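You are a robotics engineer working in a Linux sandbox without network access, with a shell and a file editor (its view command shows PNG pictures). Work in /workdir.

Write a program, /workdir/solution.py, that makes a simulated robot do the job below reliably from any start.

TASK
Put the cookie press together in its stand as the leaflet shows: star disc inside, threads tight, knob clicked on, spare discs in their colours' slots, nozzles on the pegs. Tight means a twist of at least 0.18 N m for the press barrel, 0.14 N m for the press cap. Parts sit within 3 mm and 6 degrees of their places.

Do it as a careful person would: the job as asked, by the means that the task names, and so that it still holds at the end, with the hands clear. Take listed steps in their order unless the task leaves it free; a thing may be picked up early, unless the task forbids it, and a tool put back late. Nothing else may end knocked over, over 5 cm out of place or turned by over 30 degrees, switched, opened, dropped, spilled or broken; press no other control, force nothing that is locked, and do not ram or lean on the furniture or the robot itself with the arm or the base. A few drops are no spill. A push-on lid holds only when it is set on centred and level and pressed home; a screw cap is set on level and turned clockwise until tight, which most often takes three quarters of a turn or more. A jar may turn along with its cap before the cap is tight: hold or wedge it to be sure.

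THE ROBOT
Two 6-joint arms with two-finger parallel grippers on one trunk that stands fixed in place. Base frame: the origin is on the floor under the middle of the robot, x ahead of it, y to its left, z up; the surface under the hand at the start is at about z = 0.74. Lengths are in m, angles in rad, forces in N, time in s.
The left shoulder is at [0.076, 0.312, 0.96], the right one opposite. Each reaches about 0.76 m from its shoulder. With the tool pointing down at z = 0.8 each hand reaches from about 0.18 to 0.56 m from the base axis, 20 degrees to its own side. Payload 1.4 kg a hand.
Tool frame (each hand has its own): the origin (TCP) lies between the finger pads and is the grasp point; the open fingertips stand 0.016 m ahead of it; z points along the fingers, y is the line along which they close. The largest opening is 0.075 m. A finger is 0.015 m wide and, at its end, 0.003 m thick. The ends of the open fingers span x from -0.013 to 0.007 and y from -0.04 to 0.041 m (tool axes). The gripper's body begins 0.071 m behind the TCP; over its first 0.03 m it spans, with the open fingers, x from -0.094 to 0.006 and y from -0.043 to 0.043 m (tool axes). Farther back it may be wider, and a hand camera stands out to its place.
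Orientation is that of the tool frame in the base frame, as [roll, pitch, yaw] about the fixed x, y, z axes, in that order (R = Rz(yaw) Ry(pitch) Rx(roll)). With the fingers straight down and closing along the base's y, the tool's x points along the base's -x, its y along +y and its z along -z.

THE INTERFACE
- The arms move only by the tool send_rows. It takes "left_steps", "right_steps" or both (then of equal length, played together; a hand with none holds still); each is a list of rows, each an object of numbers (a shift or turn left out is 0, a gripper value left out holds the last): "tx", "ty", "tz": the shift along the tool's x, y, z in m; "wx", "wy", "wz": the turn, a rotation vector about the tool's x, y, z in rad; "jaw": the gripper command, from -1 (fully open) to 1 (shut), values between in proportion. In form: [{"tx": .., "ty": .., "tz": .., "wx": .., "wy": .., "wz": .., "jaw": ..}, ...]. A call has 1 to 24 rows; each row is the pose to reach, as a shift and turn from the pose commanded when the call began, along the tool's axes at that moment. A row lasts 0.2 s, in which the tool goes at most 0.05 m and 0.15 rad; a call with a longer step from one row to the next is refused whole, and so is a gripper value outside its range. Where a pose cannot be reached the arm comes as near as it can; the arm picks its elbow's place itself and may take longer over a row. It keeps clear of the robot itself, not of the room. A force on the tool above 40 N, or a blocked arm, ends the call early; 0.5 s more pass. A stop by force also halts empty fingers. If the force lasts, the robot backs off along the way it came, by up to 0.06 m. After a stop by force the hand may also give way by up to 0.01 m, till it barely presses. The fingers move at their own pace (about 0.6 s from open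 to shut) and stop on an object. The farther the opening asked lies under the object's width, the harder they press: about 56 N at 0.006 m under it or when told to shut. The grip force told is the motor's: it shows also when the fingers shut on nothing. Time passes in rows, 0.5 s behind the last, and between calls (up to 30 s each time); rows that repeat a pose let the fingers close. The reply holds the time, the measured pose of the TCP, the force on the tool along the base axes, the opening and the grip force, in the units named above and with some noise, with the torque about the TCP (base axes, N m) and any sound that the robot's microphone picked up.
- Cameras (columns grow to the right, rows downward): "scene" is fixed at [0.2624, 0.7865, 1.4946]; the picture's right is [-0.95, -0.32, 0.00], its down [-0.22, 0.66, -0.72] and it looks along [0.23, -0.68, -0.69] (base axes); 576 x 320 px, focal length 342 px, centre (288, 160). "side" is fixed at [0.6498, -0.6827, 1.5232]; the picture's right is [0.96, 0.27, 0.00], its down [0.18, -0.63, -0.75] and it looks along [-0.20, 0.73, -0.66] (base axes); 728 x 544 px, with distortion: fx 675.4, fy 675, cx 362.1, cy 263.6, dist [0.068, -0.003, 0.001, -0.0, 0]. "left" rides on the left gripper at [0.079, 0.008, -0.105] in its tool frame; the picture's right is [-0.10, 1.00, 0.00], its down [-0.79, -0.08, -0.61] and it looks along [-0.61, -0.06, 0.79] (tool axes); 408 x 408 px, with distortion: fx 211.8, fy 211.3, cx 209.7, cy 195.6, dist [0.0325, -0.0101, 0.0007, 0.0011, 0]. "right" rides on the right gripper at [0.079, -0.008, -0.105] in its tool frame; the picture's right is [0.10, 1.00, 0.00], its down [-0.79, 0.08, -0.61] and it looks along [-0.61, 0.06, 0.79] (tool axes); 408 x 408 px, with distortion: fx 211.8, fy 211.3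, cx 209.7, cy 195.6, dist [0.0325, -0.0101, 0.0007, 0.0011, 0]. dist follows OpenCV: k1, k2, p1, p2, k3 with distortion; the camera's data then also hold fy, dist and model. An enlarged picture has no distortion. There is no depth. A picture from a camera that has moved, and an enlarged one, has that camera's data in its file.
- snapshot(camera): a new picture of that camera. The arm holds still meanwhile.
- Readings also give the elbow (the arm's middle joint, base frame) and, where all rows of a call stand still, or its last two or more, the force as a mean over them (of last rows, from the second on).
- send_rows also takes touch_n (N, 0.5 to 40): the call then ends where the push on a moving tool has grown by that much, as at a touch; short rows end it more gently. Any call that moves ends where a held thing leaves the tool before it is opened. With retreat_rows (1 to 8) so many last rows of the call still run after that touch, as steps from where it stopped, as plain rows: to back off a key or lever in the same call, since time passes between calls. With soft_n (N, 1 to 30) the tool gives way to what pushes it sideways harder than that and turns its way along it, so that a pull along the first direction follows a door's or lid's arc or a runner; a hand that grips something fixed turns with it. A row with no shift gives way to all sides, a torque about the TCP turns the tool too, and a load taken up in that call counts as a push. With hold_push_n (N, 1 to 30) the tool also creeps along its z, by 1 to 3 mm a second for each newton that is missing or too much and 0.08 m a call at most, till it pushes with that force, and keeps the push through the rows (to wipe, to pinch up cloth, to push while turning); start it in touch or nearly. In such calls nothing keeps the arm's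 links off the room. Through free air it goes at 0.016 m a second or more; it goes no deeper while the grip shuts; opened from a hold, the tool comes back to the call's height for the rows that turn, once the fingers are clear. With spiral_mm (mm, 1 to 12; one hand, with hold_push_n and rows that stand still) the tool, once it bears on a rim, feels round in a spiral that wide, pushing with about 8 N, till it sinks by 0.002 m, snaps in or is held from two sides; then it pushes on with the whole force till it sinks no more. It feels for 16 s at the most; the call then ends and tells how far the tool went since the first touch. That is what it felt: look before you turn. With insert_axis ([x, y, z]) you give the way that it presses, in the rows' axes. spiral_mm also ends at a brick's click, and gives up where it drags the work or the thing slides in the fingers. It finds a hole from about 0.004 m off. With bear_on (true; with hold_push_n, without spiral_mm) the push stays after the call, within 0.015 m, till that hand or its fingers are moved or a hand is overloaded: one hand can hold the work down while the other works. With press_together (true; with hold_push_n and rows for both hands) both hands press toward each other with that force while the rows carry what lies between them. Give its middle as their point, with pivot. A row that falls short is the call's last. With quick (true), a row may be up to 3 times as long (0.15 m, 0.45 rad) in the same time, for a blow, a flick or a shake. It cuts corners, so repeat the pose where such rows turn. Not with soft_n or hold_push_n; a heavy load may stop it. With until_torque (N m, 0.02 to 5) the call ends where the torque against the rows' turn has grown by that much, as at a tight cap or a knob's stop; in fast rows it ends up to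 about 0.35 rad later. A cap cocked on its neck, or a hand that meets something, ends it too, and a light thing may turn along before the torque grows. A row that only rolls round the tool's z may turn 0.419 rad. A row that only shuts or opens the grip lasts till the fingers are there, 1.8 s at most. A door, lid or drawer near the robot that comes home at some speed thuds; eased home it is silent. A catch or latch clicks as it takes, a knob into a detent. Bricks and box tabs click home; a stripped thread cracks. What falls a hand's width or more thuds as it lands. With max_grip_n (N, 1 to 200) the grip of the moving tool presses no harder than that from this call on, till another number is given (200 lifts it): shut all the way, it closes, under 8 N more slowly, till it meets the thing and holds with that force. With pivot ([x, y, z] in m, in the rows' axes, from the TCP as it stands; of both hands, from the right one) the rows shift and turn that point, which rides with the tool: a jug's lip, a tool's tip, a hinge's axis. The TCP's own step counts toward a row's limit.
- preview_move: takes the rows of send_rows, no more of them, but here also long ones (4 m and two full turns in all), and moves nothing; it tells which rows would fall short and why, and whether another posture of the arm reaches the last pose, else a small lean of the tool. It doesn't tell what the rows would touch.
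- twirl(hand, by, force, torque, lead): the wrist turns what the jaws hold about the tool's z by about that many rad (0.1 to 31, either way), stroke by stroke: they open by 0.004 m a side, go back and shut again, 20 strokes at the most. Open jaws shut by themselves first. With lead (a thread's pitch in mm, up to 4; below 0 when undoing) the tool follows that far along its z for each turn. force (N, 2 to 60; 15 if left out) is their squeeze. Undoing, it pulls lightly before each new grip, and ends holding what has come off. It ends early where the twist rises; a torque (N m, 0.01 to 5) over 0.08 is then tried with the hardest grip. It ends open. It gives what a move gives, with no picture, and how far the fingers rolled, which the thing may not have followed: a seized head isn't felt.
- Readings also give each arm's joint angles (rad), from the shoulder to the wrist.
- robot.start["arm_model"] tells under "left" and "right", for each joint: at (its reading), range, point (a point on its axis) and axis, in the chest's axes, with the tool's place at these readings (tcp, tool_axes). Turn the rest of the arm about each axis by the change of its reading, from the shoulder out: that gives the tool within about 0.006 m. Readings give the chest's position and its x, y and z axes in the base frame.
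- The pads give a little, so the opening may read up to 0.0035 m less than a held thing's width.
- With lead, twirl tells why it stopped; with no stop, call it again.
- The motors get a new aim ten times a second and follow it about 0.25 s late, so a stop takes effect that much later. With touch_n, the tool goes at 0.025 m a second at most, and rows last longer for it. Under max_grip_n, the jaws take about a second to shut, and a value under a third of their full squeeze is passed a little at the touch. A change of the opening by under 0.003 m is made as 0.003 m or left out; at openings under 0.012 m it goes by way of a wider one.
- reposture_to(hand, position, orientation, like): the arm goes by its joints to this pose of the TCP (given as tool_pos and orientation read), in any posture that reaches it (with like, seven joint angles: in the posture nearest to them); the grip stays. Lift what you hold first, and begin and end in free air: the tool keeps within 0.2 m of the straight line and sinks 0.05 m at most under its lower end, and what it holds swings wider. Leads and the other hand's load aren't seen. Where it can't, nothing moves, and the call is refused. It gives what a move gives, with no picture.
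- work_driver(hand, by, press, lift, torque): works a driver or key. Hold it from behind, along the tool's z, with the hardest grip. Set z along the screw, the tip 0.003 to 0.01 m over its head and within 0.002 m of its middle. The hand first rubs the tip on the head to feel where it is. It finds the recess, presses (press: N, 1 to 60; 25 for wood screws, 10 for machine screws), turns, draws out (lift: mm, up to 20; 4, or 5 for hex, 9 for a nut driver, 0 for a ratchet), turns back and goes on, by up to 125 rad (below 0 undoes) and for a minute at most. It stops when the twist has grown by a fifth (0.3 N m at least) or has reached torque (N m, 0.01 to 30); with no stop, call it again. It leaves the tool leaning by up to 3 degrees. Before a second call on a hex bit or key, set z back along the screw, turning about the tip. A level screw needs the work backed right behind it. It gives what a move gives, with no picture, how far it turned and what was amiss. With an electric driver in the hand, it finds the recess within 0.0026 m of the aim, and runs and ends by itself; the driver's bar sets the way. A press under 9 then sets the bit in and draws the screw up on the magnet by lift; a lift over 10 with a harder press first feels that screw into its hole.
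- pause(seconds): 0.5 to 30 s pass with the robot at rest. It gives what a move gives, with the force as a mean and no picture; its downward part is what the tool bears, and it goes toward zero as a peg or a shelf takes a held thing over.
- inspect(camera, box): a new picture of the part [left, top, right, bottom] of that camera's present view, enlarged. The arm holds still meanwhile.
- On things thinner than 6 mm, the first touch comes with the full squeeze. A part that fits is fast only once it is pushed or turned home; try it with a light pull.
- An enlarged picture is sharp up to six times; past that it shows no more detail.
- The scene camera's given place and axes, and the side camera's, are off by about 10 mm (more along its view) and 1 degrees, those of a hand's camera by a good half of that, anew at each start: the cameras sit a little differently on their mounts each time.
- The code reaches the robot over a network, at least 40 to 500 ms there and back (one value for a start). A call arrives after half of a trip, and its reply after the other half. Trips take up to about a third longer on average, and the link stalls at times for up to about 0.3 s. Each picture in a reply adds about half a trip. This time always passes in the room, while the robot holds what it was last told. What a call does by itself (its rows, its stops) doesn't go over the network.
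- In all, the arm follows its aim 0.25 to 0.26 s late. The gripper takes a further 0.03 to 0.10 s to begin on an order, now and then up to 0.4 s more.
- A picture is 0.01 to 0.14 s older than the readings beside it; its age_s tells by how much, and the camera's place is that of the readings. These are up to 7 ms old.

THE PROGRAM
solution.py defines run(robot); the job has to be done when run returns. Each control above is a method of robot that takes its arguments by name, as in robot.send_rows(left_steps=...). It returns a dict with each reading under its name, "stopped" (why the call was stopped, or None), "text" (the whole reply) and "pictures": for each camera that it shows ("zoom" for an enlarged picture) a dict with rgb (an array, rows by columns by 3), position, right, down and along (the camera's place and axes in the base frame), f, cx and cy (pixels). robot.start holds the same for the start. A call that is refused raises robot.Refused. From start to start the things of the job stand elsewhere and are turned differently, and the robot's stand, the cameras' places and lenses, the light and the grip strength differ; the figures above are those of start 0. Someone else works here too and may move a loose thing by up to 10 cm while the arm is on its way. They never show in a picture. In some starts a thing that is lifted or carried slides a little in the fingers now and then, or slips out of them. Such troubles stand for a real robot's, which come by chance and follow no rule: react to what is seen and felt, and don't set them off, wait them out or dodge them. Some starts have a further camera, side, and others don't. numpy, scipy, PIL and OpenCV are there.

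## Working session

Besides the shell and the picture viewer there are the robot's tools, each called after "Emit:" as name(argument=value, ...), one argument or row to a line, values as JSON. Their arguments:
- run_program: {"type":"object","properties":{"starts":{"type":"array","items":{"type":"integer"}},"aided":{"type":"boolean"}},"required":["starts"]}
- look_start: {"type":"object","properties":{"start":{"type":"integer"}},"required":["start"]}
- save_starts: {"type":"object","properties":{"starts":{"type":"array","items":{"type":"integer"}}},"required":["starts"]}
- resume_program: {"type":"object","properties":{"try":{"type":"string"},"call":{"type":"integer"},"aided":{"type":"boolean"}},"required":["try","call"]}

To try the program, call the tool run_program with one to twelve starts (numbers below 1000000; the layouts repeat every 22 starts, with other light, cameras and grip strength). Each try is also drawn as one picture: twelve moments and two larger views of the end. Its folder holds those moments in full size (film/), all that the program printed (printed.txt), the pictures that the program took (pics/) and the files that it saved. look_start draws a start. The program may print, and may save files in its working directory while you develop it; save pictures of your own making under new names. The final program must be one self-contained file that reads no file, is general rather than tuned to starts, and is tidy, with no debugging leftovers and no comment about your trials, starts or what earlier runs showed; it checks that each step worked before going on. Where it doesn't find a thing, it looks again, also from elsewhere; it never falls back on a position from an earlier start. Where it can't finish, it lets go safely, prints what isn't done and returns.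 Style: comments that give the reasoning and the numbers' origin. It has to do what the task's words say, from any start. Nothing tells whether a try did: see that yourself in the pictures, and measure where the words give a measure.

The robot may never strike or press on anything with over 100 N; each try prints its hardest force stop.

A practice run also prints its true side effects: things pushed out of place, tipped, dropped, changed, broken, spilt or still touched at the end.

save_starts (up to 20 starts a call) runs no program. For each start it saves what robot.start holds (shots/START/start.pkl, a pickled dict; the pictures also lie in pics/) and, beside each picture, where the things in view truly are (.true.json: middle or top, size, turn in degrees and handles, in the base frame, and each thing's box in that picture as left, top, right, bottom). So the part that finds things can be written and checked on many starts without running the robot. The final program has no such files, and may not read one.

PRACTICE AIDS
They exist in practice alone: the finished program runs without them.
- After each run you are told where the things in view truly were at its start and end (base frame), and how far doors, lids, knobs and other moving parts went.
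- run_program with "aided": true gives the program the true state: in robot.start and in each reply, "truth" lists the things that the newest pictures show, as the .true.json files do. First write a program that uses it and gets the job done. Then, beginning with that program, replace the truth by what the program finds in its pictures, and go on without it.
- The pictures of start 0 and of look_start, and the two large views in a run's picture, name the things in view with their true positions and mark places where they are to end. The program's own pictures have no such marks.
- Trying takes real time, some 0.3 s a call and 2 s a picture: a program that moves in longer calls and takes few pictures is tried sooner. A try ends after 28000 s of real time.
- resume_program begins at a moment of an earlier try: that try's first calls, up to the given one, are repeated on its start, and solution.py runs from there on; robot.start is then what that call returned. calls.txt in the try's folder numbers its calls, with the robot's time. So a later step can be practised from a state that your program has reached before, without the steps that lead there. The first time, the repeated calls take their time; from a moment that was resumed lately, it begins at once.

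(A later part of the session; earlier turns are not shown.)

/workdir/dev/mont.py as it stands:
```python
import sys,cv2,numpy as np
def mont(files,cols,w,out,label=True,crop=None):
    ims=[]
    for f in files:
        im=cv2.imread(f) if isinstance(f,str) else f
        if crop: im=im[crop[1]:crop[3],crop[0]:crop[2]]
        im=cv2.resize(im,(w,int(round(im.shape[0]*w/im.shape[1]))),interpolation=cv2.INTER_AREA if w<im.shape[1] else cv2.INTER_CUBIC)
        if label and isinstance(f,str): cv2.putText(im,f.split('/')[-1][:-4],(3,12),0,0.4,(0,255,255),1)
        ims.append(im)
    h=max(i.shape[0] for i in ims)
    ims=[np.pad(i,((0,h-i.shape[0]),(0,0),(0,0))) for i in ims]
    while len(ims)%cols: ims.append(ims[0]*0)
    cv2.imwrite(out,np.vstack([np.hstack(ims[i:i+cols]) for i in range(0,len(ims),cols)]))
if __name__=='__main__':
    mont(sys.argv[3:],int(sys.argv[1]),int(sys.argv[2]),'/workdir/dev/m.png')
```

```bash
cd /workdir && cat src/70_hands.py
```

```text
# --------------------------------------------------------------------------
# Handling: taking, passing, lowering, pressing and screwing.
# --------------------------------------------------------------------------

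LIGHT, FIRM = 4, 34  # N to seat a loose part, and at most for a push fit (they take up to 25)


def hold_of(arm):
    return Hold(arm, Grip(inverse(arm.held.pose), arm.width))


class Hands:
    def __init__(self, bench, planner, eyes):
        self.bench, self.planner, self.eyes = bench, planner, eyes

    def close_on(self, hold, thing, tool):
        """Come up to a part, see where it is, and shut the fingers on it."""
        arm, grip, kind = hold.arm, hold.grip, KINDS[thing.name]
        self.bench.go(arm, arm.model.solve(tool @ STANDOFF), grip.opening)
        for short, stride, doubt in ((25 * MM, 8 * MM, spread(5, 2.5, 2, 5)), (0, 4 * MM, spread(1.5, 1.5, 1, 1))):
            seen = displaced(thing, kind.offset(thing, self.eyes.spot([arm], thing, doubt, 12 * MM)))
            thing, tool = seen, seen.pose @ inverse(thing.pose) @ tool
            if np.linalg.norm(step_between(arm.tool, tool)[3:]) > 2.5 * DEG:
                arm.follow(np.array([arm.q, arm.model.solve(tool @ STANDOFF)]), 0.015)
            if arm.creep(tool @ shift(z=-short), PADS, tool[:3, 2], stride) > 4 * MM:
                raise Setback(f"the fingers met something at the {thing.name}")
        if grip.bears:
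            arm.creep(shift(z=-7 * MM) @ tool, PADS, -UP)
        arm.grip(kind.squeeze)
        note("gripped", arm.width, grip.width, arm.reading("gripper_force"))
        if not max(grip.width - 4.5 * MM, EMPTY) < arm.width < grip.width + 2.5 * MM:
            arm.release(grip.opening)
            raise Setback(f"the fingers missed the {thing.name}")
        arm.held = thing.at(inverse(tool) @ thing.pose)

    def seize(self, hold, thing):
        self.bench.park(self.bench.other(hold.arm))
        hold.arm.model.trim(np.eye(4))
        self.close_on(hold, thing, hold.arm.model.tool(self.planner.stance(hold, thing)[0]))
        del self.bench.things[thing.name]

    def take(self, hold, thing):
        self.seize(hold, thing)
        hold.arm.glide(LIFT * UP, PADS)
        self.eyes.check_load(hold.arm)

    def let_go(self, arm):
        """Open the fingers a little and draw them back."""
        arm.relax()
        if arm.held and not self.bench.other(arm).held:
            self.bench.things[arm.held.name] = arm.load
        arm.release(min(arm.width + PLAY, OPEN))
        arm.withdraw()

    def pass_over(self, giver, taker):
        self.bench.park(taker.arm)
        postures = self.planner.meeting(giver.arm.held.name, giver, taker)
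        self.bench.go(giver.arm, postures[0])
        grip = inverse(giver.arm.model.tool(postures[0]) @ giver.arm.held.pose) @ taker.arm.model.tool(postures[1])
        self.eyes.check_load(giver.arm)
        self.close_on(taker, giver.arm.load, giver.arm.load.pose @ grip)
        self.let_go(giver.arm)
        self.bench.park(giver.arm)
        self.eyes.check_load(taker.arm)

    def set_down(self, arm, target):
        self.bench.park(self.bench.other(arm))
        tool = arm.model.tool(self.planner.stance(hold_of(arm), target)[0])
        self.bench.go(arm, arm.model.solve(shift(z=0.02) @ tool))
        arm.creep(shift(z=-6 * MM) @ tool, PADS, -UP)
        self.let_go(arm)

    def put_aside(self, arm):
        """Set the held part down on a bare spot, in a steady way if the grip allows it."""
        for tilt in (*KINDS[arm.held.name].steady, *range(0, 181, 30)):
            stops = self.planner.stops(arm.held.name, [tilt])
            costs = [self.planner.stance(hold_of(arm), stop)[1] for stop in stops]
            if np.isfinite(costs).any():
                return self.set_down(arm, stops[np.argmin(costs)])
        raise Setback(f"no place to put the {arm.held.name} down")

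    def rake(self, thing):
        """Drag a part under the fingertips, toward the robot and into the open."""
        ways = rz(np.arange(0, 360, 15) * DEG)[:, None, :3, 0] * np.arange(0.01, 0.085, 0.01)[:, None]
        places = thing.middle + ways.reshape(-1, 3)
        others = [other for other in self.bench.around(thing.name)
                  if other.corners[:, 2].max() > thing.corners[:, 2].min() + 5 * MM]
        free = room_about(thing.shape, shift(*(places - thing.middle + 6 * MM * UP).T) @ thing.pose, others) > 0
        room = np.min([other.distance(places + 0.02 * UP, 0.06).clip(0, 0.06) for other in others], axis=0)
        reach = np.min([np.linalg.norm(places - arm.model.foot[:3, 3], axis=1) for arm in self.bench.arms], axis=0)
        merits = free.reshape(ways.shape[:2]).cumprod(1).ravel() * (1 + 2 * room - np.abs(reach - 0.4))
        if not merits.any():
            raise Setback(f"the {thing.name} is hemmed in")
        note("rake", thing.name, (places[merits.argmax()] - thing.middle) / MM)
        arm, tool = self.planner.touch(thing)
        self.bench.park(self.bench.other(arm))
        self.bench.go(arm, arm.model.solve(shift(z=LIFT) @ tool), 0.0)
        arm.creep(shift(z=5 * MM) @ tool, TIPS, -UP, 8 * MM)
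        arm.creep(shift(z=-25 * MM) @ tool, TIPS, -UP)
        arm.glide(places[merits.argmax()] - thing.middle, TIPS, 4 * MM)
        arm.glide(LIFT * UP, TIPS)

    def show_barrel(self, arm):
        """Show the other camera both sides of the barrel that the fingers leave free, for its arrow."""
        helper, offers = self.bench.other(arm), self.planner.offers[arm][:600]
        self.bench.park(helper)
        offers = offers[arm.clearance(offers, OPEN, self.bench.obstacles(arm), arm.held) > TRANSIT_MARGIN]
        for sign in (1, -1):
            side = sign * unit(np.cross(arm.held.axis, (0, 1, 0)))
            sides = arm.model.tool(offers)[:, :3, :3] @ side
            self.bench.go(arm, offers[np.argmax(sides @ (0, helper.model.foot[1, 3], 0.3))])
            sense = self.eyes.arrow_from(arm.load, rotate(arm.tool, side))
            if sense:
                arm.held = arm.held if sense > 0 else upended(arm.held)
                return
        raise Setback("the barrel's arrow is not to be seen")

    def line_up(self, arm, goal, seat, guides):
        """Hold the part just over where it goes in. Returns the tool's goal and the part's leading point."""
        self.bench.park(self.bench.other(arm))
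        posture, _ = self.planner.stance(hold_of(arm), goal, seat.rise)
        entry = seat.entry * MM
        self.bench.go(arm, arm.model.solve(shift(z=entry + 0.018) @ arm.model.tool(posture)))
        self.eyes.watch(self.bench.other(arm), arm.load, [arm.q, posture])
        lowest = np.r_[goal.middle[:2], goal.corners[:, 2].min()]
        watchers = self.eyes.watching(arm.load)
        for attempt in range(4):
            for watcher in watchers if attempt == 0 else [arm]:
                self.eyes.register(watcher, goal.middle)
            if attempt == 0:  # the parts that it meets have some play
                sways = [self.eyes.spot(watchers, guide, spread(1, 1, 1, 2)).pose @ inverse(guide.pose) for guide in guides]
                aside = (np.mean([carry(sway, lowest + entry * UP) for sway in sways or [np.eye(4)]], 0) - lowest) * (1, 1, 0)
            self.eyes.check_load(arm, watchers)
            step = KINDS[goal.name].offset(arm.load, goal.at(shift(*aside) @ goal.pose))
            tool = displaced(arm.load, step).pose @ inverse(arm.held.pose)
            point = carry(inverse(tool), lowest + aside)
            note("askew", step / spread(1, 1, 1, 1), aside / MM, tr(goal.name))
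            righted = arm.model.solve(shift(z=entry + 0.012) @ tool)
            if np.linalg.norm(step[3:]) > (1.3 + 0.5 * attempt) * DEG and arm.model.slack(righted) > -0.05:
                self.bench.go(arm, righted)
            elif attempt and np.linalg.norm(arm.miss(tool, point)[:2]) < 1 * MM:
                break
            arm.creep(shift(z=entry + 3 * MM) @ tool, point, -UP, 8 * MM, 0.8 * MM)
        return tool, point

    def press(self, arm, tool, point, most, snaps):
        """Push the part straight down from where it is, the harder the more it sticks.

        Returns whether it got home: with a snap, or to a standstill at its goal.
        """
        tool = shift(*-arm.miss(tool, point)[:2]) @ tool
        push, stuck, left, home = 0, 0, -arm.miss(tool, point)[2], False
        while push <= most and left > -6 * MM and not home:
            path = arm.model.solve(shift(z=-arm.miss(tool, point)[2] - np.array([0, 3 * MM])) @ tool)
            arm.send(arm.paced(np.array([arm.aim, leading(path)[0] + arm.strain(path[1], push, point)]), 0.01))
            before, left = left, FLEX * push - arm.miss(tool, point)[2]
            note("  push", push, left / MM, -arm.miss(tool, point) / MM, step_between(tool, arm.tool)[3:] / DEG, arm.reading("wrist_force"))
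            stuck = stuck + 1 if before - left < 1 * MM else 0
            push += 2 if stuck else -1 if before - left > 6 * MM and push else 0
            home = "snap" in arm.sounds if snaps else left < 2.5 * MM and stuck > 1 or left < -4 * MM
        arm.send(arm.paced(np.array([arm.aim, arm.model.solve(shift(z=left) @ tool)]), 0.01))
        return home

    def lower(self, arm, tool, point, seat):
        """Lower the part into its seat; where it catches on a rim, feel round for the way in."""
        arm.sounds = ""
        for radius in (0, 2 * MM, 3.5 * MM):
            if radius:
                angles, swell = np.arange(25) * np.pi / 4, np.sin(np.linspace(0, np.pi, 25)).clip(0) ** 0.5
                sway = shift(radius * swell * np.cos(angles), radius * swell * np.sin(angles), -arm.miss(tool, point)[2])
                path = arm.model.solve(sway @ tool)
                arm.send(leading(path) + arm.strain(path[0], 3, point))
            arm.creep(shift(z=min(seat.guided * MM, -arm.miss(tool, point)[2])) @ tool, point, -UP)
            if self.press(arm, tool, point, seat.push, seat.snaps):
                return True
        return False

    def centre(self, arm, goal):
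        """A disc rolls along its slot till it finds a rest. Shift it, turned as it rests, to the middle."""
        opening, watchers = arm.width + PLAY, self.eyes.watching(goal)
        arm.relax()
        arm.release(opening)
        for near in np.linspace(1.3 * MM, 2.2 * MM, 7):
            disc = self.bench.things[goal.name] = self.eyes.spot(watchers, goal, spread(2.5, 2, 2, 2))
            note("rolled", (disc.middle - goal.middle) / MM)
            if np.linalg.norm((disc.middle - goal.middle)[:2]) < near:
                break
            arm.grip(KINDS[goal.name].squeeze)
            arm.glide(4 * MM * UP, PADS)
            disc = self.eyes.spot(watchers, disc.at(shift(z=3 * MM) @ disc.pose), spread(2.5, 2, 2, 2))
            arm.creep(shift(*goal.middle + MM * UP - disc.middle) @ arm.tool, PADS, -UP, across=0.8 * MM)
            arm.release(opening)
        arm.withdraw()

    def stroke(self, arm, path, limit=np.inf):
        """Turn notch by notch till the twist passes a limit. Returns the twists read."""
        twists = []
        while len(twists) < len(path) // 2 and max(twists, default=0) <= limit:
            notch = path[2 * len(twists):][:3]
            arm.send(leading(notch) + arm.strain(notch[0], 2 * np.isfinite(limit), PADS))  # 2 N make the thread take
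            twists.append(arm.reading("torque")[2])
            note("  twist", twists[-1], arm.miss(arm.model.tool(notch[2]), PADS) / MM, arm.reading("wrist_force"))
        return twists

    def screw(self, thing, grips, twist):
        """Turn a part clockwise, stroke by stroke, till it resists with a twist."""
        arm, tools = self.planner.sweep(thing, grips)
        self.bench.park(self.bench.other(arm))
        self.bench.go(arm, arm.model.solve(tools[0] @ STANDOFF), OPEN)
        limit, resisted = None, False
        for _ in range(int(1000 * DEG / (len(tools) // 2 * NOTCH)) + 4):  # both threads take two turns
            seen = self.eyes.spot([arm], thing, spread(2, 2, 1.5, 0.1))
            path = arm.model.solve(shift(*seen.middle - thing.middle) @ tools)
            arm.creep(arm.model.tool(path[0]), PADS, tools[0, :3, 2], 8 * MM)
            if limit is None:
                # A stroke with open fingers shows what the joints' friction adds to the
                # reading. The reading is good to 0.05 N m; go twice that beyond.
                twists = self.stroke(arm, path)
                limit = np.median(twists) + twist + 0.1
                note("free", np.array(twists) * 10)
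            else:
                arm.grip(30)
                twists = self.stroke(arm, path, limit)
                note("stroke", np.array(twists) * 10, limit, arm.width, fresh(arm, thing.name, "ring"))
                # A jerk may fake the stop; the true one is met again after a new grip.
                if resisted and twists[-1] > limit:
                    return self.let_go(arm)
                resisted = twists[-1] > limit
                if resisted:
                    arm.relax()
                arm.release(OPEN)
            arm.follow(np.vstack([arm.q, path[:2 * len(twists):4][::-1]]), 0.04)
        raise Setback(f"the {thing.name} does not get tight")
```

```bash
cd /workdir && cat src/80_job.py; cat dev/m0.py dev/m_drop.py dev/build.py dev/ed.py
```

```text
# --------------------------------------------------------------------------
# The job.
# --------------------------------------------------------------------------

@dataclass
class Seat:
    pose: np.ndarray  # in the stand's frame
    entry: float  # mm above where it is let go, at which a part is clear of what it goes into
    guided: float  # mm above there from which it is guided, and is pressed instead of steered
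    guides: tuple = ()  # the parts that it meets on its way in
    push: float = LIGHT
    snaps: bool = False
    sink: float = 0  # mm that it sinks after it is let go
    twist: float = 0  # N m, from the task
    wrench: list = None  # the grips to screw it by
    play: float = 3  # mm that it may be off, from the task; less where the seat does not centre it

    @property
    def rise(self):
        """How far above its place the hand must be able to hold the part."""
        return self.entry * MM + 0.02


# In the order of the leaflet's steps.
SEATS = {
    **{f"{colour} disc": Seat(on_edge(SLOT_X, y, DECK), 14, 2, play=2.4)
       for colour, y in zip(("red", "blue", "green"), SLOT_YS)},
    **{name: Seat(shift(x * MM, y * MM, DECK * MM), 13, 4) for name, (x, y) in zip(NOZZLES, PEGS)},
    "ring": Seat(shift(z=DECK * MM), 8, 2),
    # The ring has no room for fingers beside the disc, so that is let go just over its mouth.
    "star disc": Seat(shift(z=21 * MM), 0, 0, ("ring",), push=0, sink=23),
    "barrel": Seat(shift(z=23 * MM), 9, 2, ("ring",), sink=6.5, twist=0.18, wrench=side_grips(48, 72, 6, 0, (-90, 90))),
    "plunger": Seat(shift(z=23.3 * MM), 85, 81, ("barrel",), FIRM),
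    "cap": Seat(shift(z=96 * MM), 35, 3, ("plunger", "barrel"), sink=5.5, twist=0.14,
                wrench=side_grips(58, 9, 9, 0, (-90, 90))),
    "knob": Seat(shift(z=124 * MM), 12, 5, ("plunger",), FIRM, snaps=True),
}
SPARES, PRESS = [*SEATS][:3], [*SEATS][6:]  # each part of the press goes onto the one before
ENCLOSED = {"star disc": "barrel", "plunger": "barrel", "barrel": "cap"}  # hardly to be seen once that part is on
PATIENCE = 6  # setbacks with one part before it is given up


class Job:
    def __init__(self, robot):
        self.troubles = Setback, robot.Refused, ValueError  # the last where there is nothing to choose from
        self.bench = Bench(robot)
        self.calibration = Calibration(self.bench)
        self.survey = Survey(self.bench)
        self.planner = Planner(self.bench)
        self.eyes = Eyes(self.bench)
        self.hands = Hands(self.bench, self.planner, self.eyes)
        self.done, self.setbacks = set(), Counter()
        self.arrow = 0  # how clearly the barrel's arrow was read

    def seat(self, name, above=0.0):
        pose = shift(z=above * MM) @ self.bench.things["stand"].pose @ SEATS[name].pose
        return Thing(name, KINDS[name].shape, pose)

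    def sits(self, name, across, above, tilt):
        """Whether a part is at its seat, within so many millimetres and degrees."""
        if name not in self.bench.things:
            return False
        step = KINDS[name].offset(self.seat(name), self.bench.things[name]) / spread(1, 1, 1, 1)
        return np.hypot(*step[:2]) < across and -5 < step[2] < above and np.linalg.norm(step[3:]) < tilt

    def take_stock(self):
        """Find the things, and see whether what was done still holds."""
        things = self.bench.things
        self.calibration.run()
        self.survey.look_round()
        things.update({name: self.seat(name) for name in self.done})
        if not self.bench.loads():  # a held part hides too much
            things.pop("towel", None)
            for name in KINDS:
                if not {name, ENCLOSED.get(name)} <= self.done:
                    self.survey.find_part(name, self.seat(name).pose)
                if name in self.done and self.sits(name, 5, 5, 15):
                    things[name] = self.seat(name)
                elif name in self.done:
                    self.done.remove(name)
                    if name in PRESS and self.done & {*PRESS[2:]}:
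                        self.setbacks[name] = PATIENCE  # screwed parts cannot be taken one by one
            self.survey.find_towel()
            self.arrow = 0
            if "barrel" in things and "barrel" not in self.done:
                others = self.bench.around("barrel")
                self.heed_arrow(sum(arrow_sense(view, things["barrel"], others) for view in self.survey.views))
        self.bench.explored, self.survey.views = True, []

    def heed_arrow(self, sense):
        """The barrel's ends look alike; only its printed arrow tells which is to be up."""
        self.arrow = abs(sense)
        if sense < 0:
            self.bench.things["barrel"] = upended(self.bench.things["barrel"])

    def seek_arrow(self, arm):
        """Look from both sides where the barrel lies; in the hand, look at what was underneath."""
        if arm:
            self.hands.show_barrel(arm)
            self.arrow = 1
        for sign in (1, -1):
            if not self.arrow:
                barrel = self.bench.things["barrel"]
                self.bench.park_both()
                self.heed_arrow(self.eyes.arrow_from(barrel, sign * unit(np.cross(barrel.axis, UP))))

    def make_way(self, thing, target):
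        """Move the loose part that keeps the hands from another. Else drag that one, and return False."""
        things = self.bench.things
        loose = [things[name] for name in KINDS if name in {*things} - {thing.name, *self.done} and KINDS[name].steady]
        for blocker in loose:
            if np.linalg.norm(blocker.middle - thing.middle) < 0.22:  # the length of a hand
                del things[blocker.name]
                steps, _ = self.planner.plan(thing, target, SEATS[thing.name].rise, 0)
                things[blocker.name] = blocker
                if steps:
                    hold = self.planner.best_hold(blocker)
                    note("blocker", blocker.name, show(hold))
                    self.hands.take(hold, blocker)
                    self.hands.put_aside(hold.arm)
                    return True
        self.hands.rake(thing)
        return False

    def bring(self, target):
        """Get a part into a hand in which it can go to its target. Returns that arm."""
        for _ in range(8):
            arm = self.bench.holder()
            if not arm and target.name not in self.bench.things:
                raise Setback(f"the {target.name} is not to be seen")
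            if target.name == "barrel" and not self.arrow:
                self.seek_arrow(arm)
            start = hold_of(arm) if arm else self.bench.things[target.name]
            steps, cost = self.planner.plan(start, target, SEATS[target.name].rise, 0.3 * max(self.setbacks[target.name] - 1, 0))
            note("plan", target.name, cost, *map(show, steps))
            if not steps and (arm or not self.make_way(start, target)):
                break
            if not steps:
                continue
            if steps[0] is target:
                return arm
            if not arm:
                self.hands.take(steps[0], start)
            elif isinstance(steps[0], Hold):
                self.hands.pass_over(start, steps[0])
            else:
                self.hands.set_down(arm, steps[0])
        raise Setback(f"no way to get the {target.name} to its place")

    def insert(self, name):
        seat = SEATS[name]
        goal = self.seat(name, seat.sink)
        if seat.push == FIRM and self.sits(name, 6, seat.guided + 2, 12):
            # A push fit that has begun to take must not be lifted: the press would come along.
            hold = self.planner.best_hold(self.eyes.examine(name), goal)
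            self.hands.seize(hold, self.bench.things[name])
            arm = hold.arm
            tool = displaced(arm.load, KINDS[name].offset(arm.load, goal)).pose @ inverse(arm.held.pose)
            point = arm.held.pose[:3, 3]
        else:
            arm = self.bring(goal)
            tool, point = self.hands.line_up(arm, goal, seat, [self.seat(guide) for guide in seat.guides])
        if seat.push == FIRM:
            try:
                home = self.hands.lower(arm, tool, point, seat)
            finally:
                self.hands.let_go(arm)
            if seat.snaps and not home:
                raise Setback(f"the {name} does not click")
        elif seat.push:
            if not self.hands.lower(arm, tool, point, seat):
                self.eyes.check_load(arm, self.eyes.watching(arm.load))
                if arm.load.middle[2] > goal.middle[2] + 3 * MM:
                    raise Setback(f"the {name} does not go in")
            if name in SPARES:
                self.hands.centre(arm, goal)
            else:
                self.hands.let_go(arm)
        elif np.linalg.norm(arm.miss(tool, point)[:2]) > 1.5 * MM:  # half of what the ring's chamfer catches
            raise Setback(f"the {name} is not over the ring")
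        else:
            arm.release(arm.width + PLAY)
            arm.withdraw()
            self.bench.things[name] = self.seat(name)

    def fit(self, name):
        """Do a part's step of the leaflet, going on from wherever that has got to."""
        seat = SEATS[name]
        loose = seat.sink * (seat.twist > 0) + 2.5
        if self.sits(name, 6, loose + 4, 15):
            self.eyes.examine(name)
        if seat.snaps or not self.sits(name, seat.play, loose, 6):
            self.insert(name)
            self.eyes.examine(name)
        note("INSERTED", name, KINDS[name].offset(self.seat(name), self.bench.things[name]) / spread(1, 1, 1, 1), tr(name, "stand"))
        if seat.twist and self.sits(name, 4, loose, 6):
            self.hands.screw(self.seat(name, seat.sink / 2), seat.wrench, seat.twist)
            self.bench.things[name] = self.seat(name)
            self.eyes.examine(name)
            note("SCREWED", name, KINDS[name].offset(self.seat(name), self.bench.things[name]) / spread(1, 1, 1, 1), tr(name, "stand"))
        if not self.sits(name, seat.play, 2.5, 6):
            raise Setback(f"the {name} does not sit right")
        self.bench.things[name] = self.seat(name)
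        self.done.add(name)

    def check_spares(self):
        """A touch or a jolt can set a disc rolling, by less than a panorama shows."""
        for name in SPARES:
            self.eyes.examine(name)
            note("SPARE", name, KINDS[name].offset(self.seat(name), self.bench.things[name]) / spread(1, 1, 1, 1))
            if not self.sits(name, SEATS[name].play, 2.5, 6):
                self.done.remove(name)
                self.setbacks[name] += 1

    def back_off(self):
        """Get the hands clear after a setback. Every second time, start afresh with a held part."""
        for arm in self.bench.arms:
            if arm.width < EMPTY:
                arm.held = None
        for arm in sorted(self.bench.arms, key=lambda arm: arm.held is not None):
            with suppress(*self.troubles):
                if len(self.bench.loads()) == 2:
                    self.hands.let_go(arm)
                elif arm.clearance(arm.q[None], arm.width, self.bench.obstacles(arm), arm.held) < 0.015:
                    arm.glide(LIFT * UP if arm.held else rotate(arm.tool, STANDOFF[:3, 3]), PADS)
                if arm.held and self.setbacks[arm.held.name] in ((2, 4) if KINDS[arm.held.name].steady else ()) + (PATIENCE,):
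                    self.hands.put_aside(arm)

    def pending(self):
        """The steps that are left and can be tried; a part that is in a hand goes first."""
        names = [name for name in SEATS if name not in self.done and self.setbacks[name] < PATIENCE]
        names = [name for name in names if name not in PRESS or self.done >= {*PRESS[:PRESS.index(name)]}]
        held = [load.name for load in self.bench.loads()]
        return [name for name in names if name in held or not held]

    def run(self):
        """Take stock and do what is left, till a fresh look shows that nothing is left."""
        while self.setbacks["survey"] < PATIENCE:
            step = "survey"
            try:
                self.take_stock()
                if not self.pending():
                    break
                while self.pending():
                    step = self.pending()[0]
                    note(checkpoint(self, step))
                    self.fit(step)
                    if step in (*SPARES, "knob") and self.done >= {*SPARES}:
                        self.check_spares()
                self.setbacks[step] += 1
            except self.troubles as trouble:
                print(f"Setback: {trouble}")
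                note("SETBACK", step, trouble, traceback.extract_tb(trouble.__traceback__)[-4:])
                self.setbacks[step] += 1
                self.back_off()
        for arm in self.bench.arms * 2:
            with suppress(*self.troubles):
                if arm.held:
                    self.hands.put_aside(arm)
                self.bench.park(arm)
        missing = [name for name in SEATS if name not in self.done]
        print(f"Not done: {', '.join(missing)}" if missing else "The cookie press is put together.")


def run(robot):
    Job(robot).run()

"""recovery drill: the fingers are opened once in the middle of each listed part's carry"""
def run(robot):
    rnd=np.random.default_rng(int(abs(robot.start['left_tool_pos'][0])*1e4+abs(robot.start['right_tool_pos'][1])*1e8))
    todo={n:rnd.uniform(.03,.33) for n in DRILL};send=Arm.send
    def send2(self,aims,width=None,**o):
        if self.held and self.held.name in todo and not np.isnan(aims).any() and len(job.bench.loads())==1:
            p=self.model.tool(np.vstack([self.aim,aims]))[:,:3,3];run=np.cumsum(np.linalg.norm(np.diff(p,axis=0),axis=1));n=self.held.name
            if run[-1]>todo[n]:
                k=int(np.argmax(run>todo.pop(n)));send(self,aims[:k+1],width,**o);note('DROP',n,self.load.middle*1000)
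                send(self,aims[k:k+2],OPEN,max_grip_n=200);self.held=None
                raise Setback('drill '+n)
            todo[n]-=run[-1]
        return send(self,aims,width,**o)
    Arm.send=send2
    for n in [*SEATS]:
        if n not in ONLY: SKIP.append(n)
    job=Job(robot);job.setbacks.update({n:99 for n in SKIP})
    import io,contextlib
    with contextlib.redirect_stdout(io.StringIO()) as f: job.run()
    print(f.getvalue().split('\n')[-2])
SKIP=[];DRILL=ONLY=[*SEATS][:8]
"""build.py [final | <devmain file>]: concatenate src into solution.py"""
import glob,sys
src=''.join(open(f).read() for f in sorted(glob.glob('/workdir/src/*.py')))
open('/workdir/dev/lib.py','w').write(src+'\n\ndef note(*a,**k): pass\n')
if len(sys.argv)>1:
    if sys.argv[1]=='final':
        out=''.join(l for l in src.splitlines(True) if not l.strip().startswith('note(')).rstrip()+'\n'
    else:
        out=src+'\n'+open('/workdir/dev/hooks.py').read()+'\n'+open(sys.argv[1]).read()+'\nrun=wrap(run)\n'
    open('/workdir/solution.py','w').write(out)
def sub(p,*pairs):
    p='/workdir/src/'+p if not p.startswith('/') else p
    import glob;p=glob.glob(p+'*')[0];s=open(p).read()
    for a,b in zip(pairs[::2],pairs[1::2]):
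        if isinstance(a,tuple):
            i=s.index(a[0]);j=s.index(a[1],i+1) if a[1] else len(s);s=s[:i]+b+s[j:]
        else:
            assert s.count(a)==1,(p,s.count(a),a);s=s.replace(a,b)
    open(p,'w').write(s)
```

```bash
cd /workdir && cat dev/hooks.py dev/util.py dev/ev.py dev/lg.py; ls runs | tail -12; df -h . | tail -1
```

```text
import pickle, time, traceback
np.set_printoptions(precision=1,suppress=True,linewidth=200)
class _Rec:
    def __init__(s,r):
        s.r=r;s.start=r.start;s.Refused=r.Refused;s.log=[];s.views=[];s.n=0;s.t=r.start.get('t',0);s.truth=r.start.get('truth');s.simreal=0
    def __getattr__(s,name):
        def f(**k):
            s.n+=1;t=time.time();o=getattr(s.r,name)(**k);s.simreal+=time.time()-t;s.t=o.get('t',s.t)
            if o.get('truth'): s.truth=o['truth']
            s.log.append((s.n,name,k,{a:b for a,b in o.items() if a!='pictures'}))
            if name!='inspect':
                ex=[l for l in o['text'].split('\n') if not l.startswith(('t:','left_','right_','chest','left joints allow','right joints allow'))]
                if ex: note('   <<',name,' | '.join(ex))
            return o
        return f
_R=None;_F=None;_T0=time.time()
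def tr(*words):
    al={'red disc':'heart','blue disc':'flower','green disc':'bar disc'};words=[al.get(w,'nozzle' if 'nozzle' in w else w) for w in words]
    return ' | '.join(f"{w} {t['centre']} y{t['yaw']:.0f} t{t['tilt']}" for w in words for t in _R.truth or [] if w in t['name'])
def fresh(arm,*words):
    if not _R.truth: return ''
    arm.look(box=(0,0,400,400));return tr(*words)
def note(*a,thing=None,views=1):
    if thing is not None:
        for v in _R.views[-views:]: v.setdefault('things',[]).append((thing.name,thing.pose.copy()))
    print(f'[{_R.n} {_R.t:.0f}s]',*[round(float(x),4) if isinstance(x,(float,np.floating)) else ' '.join(str(x).split()) if isinstance(x,np.ndarray) else x for x in a],file=_F,flush=True)
_look=Arm.look;_pan=Arm.panorama
def _look2(self,*a,**k):
    v=_look(self,*a,**k)
    return v if 'box' in k else _keep(self,v)
Arm.panorama=lambda self,*a:_keep(self,_pan(self,*a))
def _keep(self,v):
    _R.views.append(dict(n=_R.n,side=self.side,q=self.q,width=self.width,pose=v.pose,mount=self.model.mount.copy(),rgb=cv2.imencode('.png',v.rgb)[1],f=v.focal,c=v.centre+.5,tag=globals().get('TAG'),errors=self.model.errors.copy(),base=self.model.base.copy(),truth=_R.log[-1][3].get('truth'),held=(self.held.name,self.held.pose.copy()) if self.held else None,readings={a:b for a,b in self.readings.items() if a.startswith(('left_','right_','chest'))}))
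    return v
Arm.look=_look2
def wrap(f):
    def g(robot):
        global _R,_F
        _R=_Rec(robot);_F=open('log.txt','w')
        try: f(_R)
        except Exception:
            note(traceback.format_exc());print(traceback.format_exc()[-600:])
        finally:
            import resource;note('real',round(time.time()-_T0),'in calls',round(_R.simreal),'cpu',round(time.process_time()),'MB',resource.getrusage(0).ru_maxrss//1000)
            pickle.dump(dict(log=_R.log,views=_R.views,start=robot.start,extra=globals().get('EXTRA')),open('log.pkl','wb'))
    return g
exec(open('/workdir/dev/world.py').read())
EXTRA={}
def _shapes(): return {k:v for k,v in globals().items() if isinstance(v,Shape)}
def checkpoint(job,label):
    b=job.bench;b.arms[0].call('pause',seconds=.5);S={id(v):k for k,v in _shapes().items()}
    enc=lambda t:(t.name,S.get(id(t.shape)) or [s.corners for s in t.shape.solids],t.pose.copy())
    EXTRA.setdefault('cp',{})[_R.n]=dict(label=label,things=[enc(t) for t in b.things.values()],readings={k:v for k,v in b.arms[0].readings.items() if k!='pictures'},done=set(job.done),arrow=job.arrow,setbacks=dict(job.setbacks),
        arms=[dict(errors=a.model.errors.copy(),mount=a.model.mount,base=a.model.base,held=a.held and enc(a.held),sight=list(job.calibration.sightings[a]),d={k:np.copy(getattr(a,k)) for k in('aim','lag')},known=a.aim_known) for a in b.arms])
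    return 'CHECKPOINT '+label
def restore(robot,folder,n):
    L=pickle.load(open(f'/workdir/runs/{folder}/log.pkl','rb'));c=L['extra']['cp'][n];robot.start=L['extra'].get('start',L['start']);EXTRA['start']=robot.start;job=Job(robot);b=job.bench;robot.n=n
    dec=lambda e:Thing(e[0],_shapes()[e[1]] if isinstance(e[1],str) else Shape([Solid(c/MM) for c in e[1]]),e[2])
    b.things.clear();b.things.update({e[0]:dec(e) for e in c['things']});b.arms[0].readings.update(c['readings']);job.done=set(c['done']);job.arrow=c.get('arrow',True);job.setbacks.update(c.get('setbacks',{}));b.explored=True
    for a,s in zip(b.arms,c['arms']):
        a.model.set_errors(s['errors']);a.model.mount=s['mount'];a.model.base=s.get('base',a.model.base);a.held=s['held'] and dec(s['held']);job.calibration.sightings[a]=s['sight'];a.__dict__.update(s['d']);a.aim_known=s['known']
    job.take_stock=lambda:job.__dict__.pop('take_stock')
    return job
import sys,os,glob,json,pickle,time
sys.path.insert(0,'/workdir/dev')
os.system('python3 /workdir/dev/build.py')
import lib
from lib import *
from mont import mont
from summ import truth
np.set_printoptions(precision=3,suppress=True,linewidth=200)
def picture(f):
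    c={k:(np.array(v) if isinstance(v,list) else v) for k,v in json.load(open(f[:-4]+'.json')).items()}
    im=cv2.imread(f)[...,::-1]
    if 'dist' in c:
        K=np.array([[c['f'],0,c['cx']-.5],[0,c.get('fy',c['f']),c['cy']-.5],[0,0,1]]);K2=K.copy();K2[1,1]=c['f']
        m=cv2.initUndistortRectifyMap(K,c['dist'].astype(float),None,K2,im.shape[1::-1],cv2.CV_32FC1);im=cv2.remap(im,*m,cv2.INTER_CUBIC,borderMode=cv2.BORDER_REPLICATE)
    c['rgb']=im;return c
def draw(v,things,k=2,others=(),gamma=.8,crop=None):
    im=cv2.resize((255*(v.rgb[...,::-1]/255.)**gamma).astype(np.uint8),None,fx=k,fy=k,interpolation=cv2.INTER_CUBIC)
    for t in things:
        for u in Trace(v,t,[o for o in others if o is not t]).pixels: cv2.circle(im,tuple(np.round(((u+.5)*k-.5)*16).astype(int)),int(8*k),(255,0,255),-1,cv2.LINE_AA,4)
    if crop is not None:
        u=(v.project(things[0].middle)*k).astype(int);r=int(crop*v.scale(things[0].middle)*k);im=cv2.getRectSubPix(im,(2*r,2*r),(float(u[0]),float(u[1])))
    return im
def rundir(n): return glob.glob(f'/workdir/runs/{int(n[0]):03d}_start{n[1]}' if isinstance(n,tuple) else f'/workdir/runs/{int(n):03d}_*')[0]
class Fake:
    class Refused(Exception): pass
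    def __init__(s,start): s.start=start
class Run:
    def __init__(s,n):
        s.dir=rundir(n);s.__dict__.update(pickle.load(open(s.dir+'/log.pkl','rb')));s.no=int(s.dir.split('start')[-1].split('_')[0])
        s.start=(s.extra or {}).get('start',s.start);s.readings=dict(s.start);s.arms={h:Arm(Fake(s.start),h,s.readings) for h in('left','right')};s.byn={v['n']:v for v in s.views}
    def view(s,r,own=True):
        if not isinstance(r,dict): r=s.byn[r]
        a=s.arms[r['side']];s.readings.update(r['readings'])
        if own: a.model.set_errors(r['errors']);a.model.mount=r['mount'];a.model.base=r.get('base',a.model.base)
        v=View(dict(rgb=cv2.imdecode(r['rgb'],1),f=r['f'],cx=r['c'][0],cy=r['c'][1]),a.model.camera(a.q),[*a.body()[:2],a.palm_front()]);v.rec=r;v.arm=a;return v
def offline(folder,n):
    """the job as it stood at a checkpoint"""
    src=open('/workdir/dev/hooks.py').read();ns=vars(lib);ns['pickle']=pickle;exec(src[src.index("exec(open"):],ns)
    return ns['restore'](Fake(None),folder,n)
"""ev.py RUN [START]: one line per part that had trouble"""
import sys,glob,re
for d in sorted(glob.glob(f'/workdir/runs/{int(sys.argv[1]):03d}_start{sys.argv[2] if len(sys.argv)>2 else "*"}')):
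    E={};cur='-';bad=set();found={};first=True;last=''
    for l in open(d+'/log.txt'):
        m=re.match(r'\[(\d+) \d+s\] (.*)',l)
        if not m: continue
        n,t=m.groups();add=lambda s,k=None:E.setdefault(k or cur,[]).append(s)
        if t.startswith('CHECKPOINT'):
            cur=t[11:];first=True
            if cur in bad: add(f'@{n} '+found.get(cur,''))
        elif t.startswith('found'):
            m=re.match(r'found (\D+) ([-\d.]+) \[(.*)\] \[(.*)\]',t)
            if m: found[m[1]]=f'c{float(m[2]):.2f}('+','.join(f'{float(x):.0f}' for x in m[3].split())+f';{float(m[4].split()[2]):.1f})'
        elif t.startswith('plan') and first: first=False;m=re.match(r'plan \D+?([\d.]+|inf) ?(.*?) ?(\(\S*\))?$',t);add(f'p{float(m[1]):.1f} {m[2]}')
        elif t.startswith('DROP'): add('DROP')
        elif t.startswith(('rake','blocker')): add(t.replace(cur,'')[:24]);bad.add(cur)
        elif t.startswith('SETBACK'):
            bad.add(cur);s=t.split(' [<')[0].replace('SETBACK ','').replace(cur,'').replace('the ','').strip()
            if 'drill' not in s: add('!'+('SLIP' if 'left tool' in s else ' '.join(s.split()[:4]))+f'[{n}]')
        elif t.startswith('real'): last=f'{n} calls {t}'
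        elif 'Traceback' in t: add('CRASH');bad.add(cur)
    print('==',d.split('/')[-1],last)
    for k in E:
        if k in bad: print('  ',k+':',' '.join(E[k])[:int(__import__('os').environ.get('W',330))])
"""lg.py run start [from [to]]: the log, creeps condensed"""
import sys,re,glob,numpy as np
f=glob.glob(f'/workdir/runs/{int(sys.argv[1]):03d}_start{sys.argv[2]}')[:1] or glob.glob(f'/workdir/runs/{int(sys.argv[1]):03d}_*');a=int(sys.argv[3]) if len(sys.argv)>3 else 0;b=int(sys.argv[4]) if len(sys.argv)>4 else 1e9
cur=[];n=0
def flush():
    if cur: A=np.array(cur);o=np.linalg.norm(A[:,1:4],axis=1);print(f'      creep x{len(A)} {A[0,0]:.0f}->{A[-1,0]:.1f} aside max {o[1:].max(initial=0):.1f} end {o[-1]:.1f} held {np.linalg.norm(A[-1,4:]):.1f}');cur.clear()
for l in open(f[0]+'/log.txt'):
    m=re.match(r'\[(\d+) \d+s\] *(.*)',l);last=n
    if m: n=int(m[1])
    if not a<=n<=b: continue
    if m and m[2].startswith('creep'):
        if n==last: flush()
        cur.append([float(x) for x in re.findall(r'-?\d+\.?\d*',m[2])])
    else: flush();print(re.sub(r'(\.\d\d\d)\d+',r'\1',l.rstrip())[:230])
flush()
035_start74
035_start79
035_start80
035_start87
036_start80
037_start80
038_start66
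038_start68
038_start70
038_start75
038_start76
038_start80
/dev/vda        252G  8.2G   73G  11% /
```

```bash
cd /workdir && python3 dev/ev.py 38 70 | cut -c1-220 | head -50
```

```text
== 038_start70 1929 calls real 2409 in calls 1598 cpu 388 MB 647
   red disc: p0.7 R47/-60 DROP @165 c0.98(485,-161,750;10.0) p3.7 L47/45 !fingers missed[196] @235 c0.96(507,-150,750;10.0) p3.9 R47/-38 !does not sit right[348] @387 c0.85(541,60,780;-0.3) p0.5 L47/75
   blue disc: p0.6 R47/-67 DROP @530 c0.95(520,-135,750;10.0) p3.7 L47/45 !fingers missed[555] @594 c0.86(498,-131,751;10.0) p3.4 R47/-38 !SLIP[630] @670 c0.74(512,44,781;0.1) p0.9 L47/-60
   green disc: p0.3 R47/-67 DROP @856 c0.94(584,-27,740;10.0) p5.2 R47/30 L2/180 !fingers met something at[874] @913 c0.93(583,-27,740;10.0) p4.8 L47/45 !fingers missed[940] @979 c0.94(585,13,740;10.0) p6.7 L47/30 R47/-6
   first nozzle: p0.1 L25/15 DROP @1211 c0.74(586,210,749;-2.5) p1.5 L25/-112 R25/38
   second nozzle: p0.1 L25/15 DROP @1340 c0.65(528,272,749;-2.7) p2.2 L25/142 R25/52
   third nozzle: p1.5 L25/-112 R25/45 DROP @1471 c0.78(372,404,748;-2.7) p1.5 L25/-112 R25/45
   ring: p0.0 L58/15 DROP @1618 c0.79(457,111,767;10.0)
   star disc: p1.2 R47/30 DROP @1687 c1.06(446,-23,740;10.0) p3.0 L47/15 !fingers met something at[1700] @1739 c1.07(447,-23,740;10.0) p3.3 L47/22 !fingers met something at[1753] @1792 c1.06(447,-23,740;10.0) p3.5 L47/30
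```

```bash
cd /workdir && awk '/^\[1687 /,/^\[1701 /' runs/038_start70/log.txt | cut -c1-200 | head -40
```

```text
[1687 1586s] CHECKPOINT star disc
[1687 1586s] plan star disc 3.009 L47/15 (0.46,0.11,t0)
[1689 1590s] spot star disc 1 0.9185 67 [-0.1 -0.4 0.2 -0.6 -1.5 0.1]
[1689 1590s]   creep 16.9 [-0.9 -0.4 -0.3] [0. 0. 0.]
[1690 1591s]   creep 9.2 [-1.1 0.1 -0.3] [0. 0. 0.]
[1691 1591s]   creep 5.0 [ 0.1 -0.1 0. ] [-0.2 0.1 -0.6]
[1692 1592s]   creep 0.4 [ 1.2 -0.1 0.3] [ 1.3 -1.1 1.3]
[1693 1592s] spot star disc 1 0.9096 67 [ 0.8 1.1 0. 0. -0.1 0. ]
[1693 1592s]   creep 25.7 [2. 1. 0.6] [ 2.2 -1.9 2.1]
[1694 1593s]   creep 24.7 [-0.1 1.3 -0. ] [0. 0. 0.]
[1695 1594s]   creep 20.7 [1. 0.9 0.3] [0. 0. 0.]
[1696 1595s]   creep 17.3 [ 2.6 -0.3 0.7] [ 0.2 -0.2 -0.5]
[1697 1595s]   creep 13.2 [ 0.3 -0.5 0.1] [0. 0. 0.]
[1698 1596s]   creep 11.5 [-1.4 0.3 -0.4] [-0.3 0.2 -0.9]
[1699 1597s]   creep 10.9 [-2.3 1.2 -0.6] [-0.9 0.8 -3. ]
[1700 1598s]   creep 10.6 [-3.2 2.1 -0.9] [-1.5 1.3 -6.4]
[1700 1598s] SETBACK star disc the fingers met something at the star disc [<FrameSummary file solution.py, line 2204 in bring>, <FrameSummary file solution.py, line 1869 in take>, <FrameSummary file s
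[1738 1618s]   guesses [85.9]
[1738 1618s] found stand 0.8585 [457.2 110.1 754.9] [-0. -0. 10.]
[1738 1618s]   guesses [91.2]
[1738 1618s] found leaflet 0.9124 [783.8 109.3 874.3] [ 0. -0. 10.]
[1738 1618s]   guesses [82.3]
[1738 1618s] found first board 0.8231 [ 497. -158.9 744.3] [-0. 0. 10.]
[1738 1618s]   guesses [80.4]
[1738 1618s] found second board 0.8045 [542.5 388.4 743.5] [-0. -0. 10.]
[1738 1618s]   guesses [75.7 12.2]
[1738 1618s] found barrel 0.7573 [624.7 421.5 771.7] [-9.6 2.9 0.2]
[1738 1618s]   guesses [79.6 25.5]
[1738 1618s] found plunger 0.796 [ 579.9 -113.6 806. ] [-0. 0. 10.]
[1738 1618s]   guesses [79.3 79.3]
[1738 1618s]   guesses [56.9]
[1738 1618s] found ring 0.7926 [457.1 110.5 766.9] [-0. 0. 10.]
[1738 1618s]   guesses [68.1 13.5]
[1738 1618s]   guesses [53.7]
[1738 1618s] found cap 0.6808 [603.4 312.5 757.3] [ 0.3 -0.1 10. ]
[1738 1618s]   guesses [81.3 81.3 0. 0. 0. -1.9]
[1738 1618s] found red disc 0.8131 [538.8 60.9 780.1] [-7.8 -6.3 -0.2]
[1738 1618s]   guesses [93. 27.5 0. 0. 0. -1.9]
[1738 1618s] found green disc 0.9302 [572.8 12.1 739.4] [-0.2 -0. 10. ]
[1738 1618s]   guesses [79.7 79.7 2.3 0. 0. -1.9]
```

```bash
cd /workdir && cat dev/lag.py | head -40; cat dev/t39.py | head -30
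```

```text
from util import *
def lags(r):
    aim={};out=[]
    for n,name,k,o in r.log:
        if name=='reposture_to':
            P=shift(*k['position']);P[:3,:3]=Rotation.from_euler('xyz',k['orientation']).as_matrix();aim[k['hand']]=P;sides=[k['hand']]
        elif name=='send_rows':
            sides=[s for s in('left','right') if s+'_steps' in k]
            for s in sides:
                row=k[s+'_steps'][-1]
                if s not in aim: aim[s]=r.arms[s].model.chain(r.arms[s].home)[-1]
                aim[s]=aim[s]@nudge(np.eye(4),[row.get(x,0) for x in('tx','ty','tz','wx','wy','wz')])
        else: continue
        for s in sides:
            r.readings.update(o);a=r.arms[s];out.append(dict(n=n,name=name,side=s,aim=a.model.unchain(aim[s]),q=a.q,P=aim[s].copy(),rows=len(k.get(s+'_steps',[])),o=o,k=k))
    return out
if __name__=='__main__':
    r=Run(eval(sys.argv[1]));a,b=int(sys.argv[2]),int(sys.argv[3]);prev={}
    np.set_printoptions(precision=2,suppress=True,linewidth=220)
    for e in lags(r):
        p=prev.get(e['side'],e);prev[e['side']]=e
        if a<=e['n']<=b: print(e['n'],e['side'][0],e['rows'],'daim',(e['aim']-p['aim'])/DEG,'dq',(e['q']-p['q'])/DEG,'lag',(e['aim']-e['q'])/DEG,'F',np.array(e['o'][e['side']+'_wrist_force']))
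from util import *
import re
np.set_printoptions(precision=1,suppress=True,linewidth=200)
run=int(sys.argv[1])
for s in sys.argv[2:]:
    r=Run((run,s));L={x[0]:x for x in r.log};plan=None
    for l in open(r.dir+'/log.txt'):
        m=re.match(r'\[(\d+) \d+s\] (.*)',l)
        if not m: continue
        n,t=int(m[1]),m[2]
        if t.startswith('CHECKPOINT'): first=True
        if t.startswith('plan'): plan=t
        if t.startswith('spot'): sp=n
        if t.startswith('  creep'): cr=t
        if t.startswith('gripped') and 'disc' in plan and first:
            first=False;v=r.view(sp);th=v.rec['things'][-1][1]
            if th[2,3]>.7535 or abs(th[2,2])<.8: continue
            a=v.arm;r.readings.update(L[n-2][3]);T=a.tool;F=a.reading('wrist_force');r.readings.update(L[n][3]);T2=a.tool
            c=carry(T,[[6*MM,0,16*MM],[-6*MM,0,16*MM]]);c=c[c[:,2].argmin()]
            print(s,n,'w',t.split()[1][:6],'lean %.0f'%(np.sign(-T[2,0])*angle_between(T[:3,2],-UP)/DEG),'roll %.1f'%(np.arcsin(T[2,1])/DEG),'disc z %.1f tilt %.1f'%(th[2,3]*1e3,angle_between(th[:3,2],UP)/DEG),'tip-disc',(c-th[:3,3])*1e3,'Fz',F[2],'dz %.1f'%((T2-T)[2,3]*1e3))
```

```bash
cd /workdir/dev && sed -i "s/r.arms\[s\].model.chain(r.arms\[s\].home)\[-1\]/r.arms[s].model.chain(r.arms[s].aim)[-1]/" lag.py && python3 lag.py "(38,70)" 1688 1700 | cut -c1-230
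```

```text
1688 l 16 daim [ 70.41  62.47 -26.24 -30.45  25.44  81.13] dq [ 70.07  60.99 -24.64 -30.59  24.7   80.5 ] lag [ 0.2   1.07 -0.87 -0.23  0.43  0.35] F [-3.1  3.4  0.3]
1690 l 2 daim [-0.3   0.14  2.13 -2.32 -0.06 -0.3 ] dq [-0.08  0.22  1.34 -2.29  0.01 -0.  ] lag [-0.01  1.   -0.08 -0.26  0.36  0.06] F [1.7 0.  0.6]
1691 l 1 daim [-0.06  0.5   0.14 -0.64 -0.01 -0.06] dq [-0.01  0.23  0.6  -0.88  0.   -0.01] lag [-0.07  1.27 -0.55 -0.02  0.35  0.  ] F [ 0.4 -1.2  1.4]
1692 l 1 daim [-0.07  0.8  -1.61  0.8  -0.01 -0.07] dq [-0.01  0.98 -0.77  0.26  0.    0.  ] lag [-0.13  1.1  -1.39  0.52  0.33 -0.07] F [-4.   3.  -0.1]
1694 l 1 daim [-0.18 -0.46  1.7  -1.27 -0.04 -0.18] dq [-0.16  0.03  0.04 -0.49 -0.02  0.01] lag [-0.15  0.61  0.27 -0.26  0.32 -0.26] F [-0.2 -1.  -0.2]
1695 l 1 daim [-0.13  0.39  0.75 -1.17 -0.03 -0.13] dq [-0.03  0.05  0.91 -1.17  0.01 -0.01] lag [-0.25  0.94  0.11 -0.25  0.28 -0.38] F [ 1.4 -0.9  0.2]
1696 l 1 daim [-0.15  0.88 -1.45  0.54 -0.03 -0.15] dq [-0.06  0.5  -0.12  0.05 -0.02 -0.17] lag [-0.34  1.32 -1.22  0.23  0.27 -0.37] F [-2.5  2.   0.5]
1697 l 1 daim [-0.17  0.74 -0.76 -0.   -0.03 -0.17] dq [-0.25  0.98 -1.09  0.11  0.03 -0.23] lag [-0.27  1.08 -0.89  0.11  0.21 -0.3 ] F [-3.2  2.8  1. ]
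1698 l 1 daim [-0.07  0.77 -0.59 -0.19 -0.01 -0.07] dq [-0.12  0.55 -0.8   0.11 -0.11 -0.17] lag [-0.22  1.3  -0.68 -0.19  0.31 -0.2 ] F [-4.9  3.2  1.1]
1699 l 1 daim [-0.05  0.73 -0.49 -0.24 -0.01 -0.05] dq [ 0.01  0.47 -0.84  0.39 -0.   -0.23] lag [-0.28  1.56 -0.34 -0.82  0.3  -0.03] F [-5.   2.4  1.4]
1700 l 1 daim [-0.08  0.62 -0.48 -0.16 -0.02 -0.08] dq [-0.02  0.22 -0.42  0.07 -0.11 -0.07] lag [-0.34  1.96 -0.39 -1.05  0.39 -0.04] F [-1.   1.2  2.5]
```

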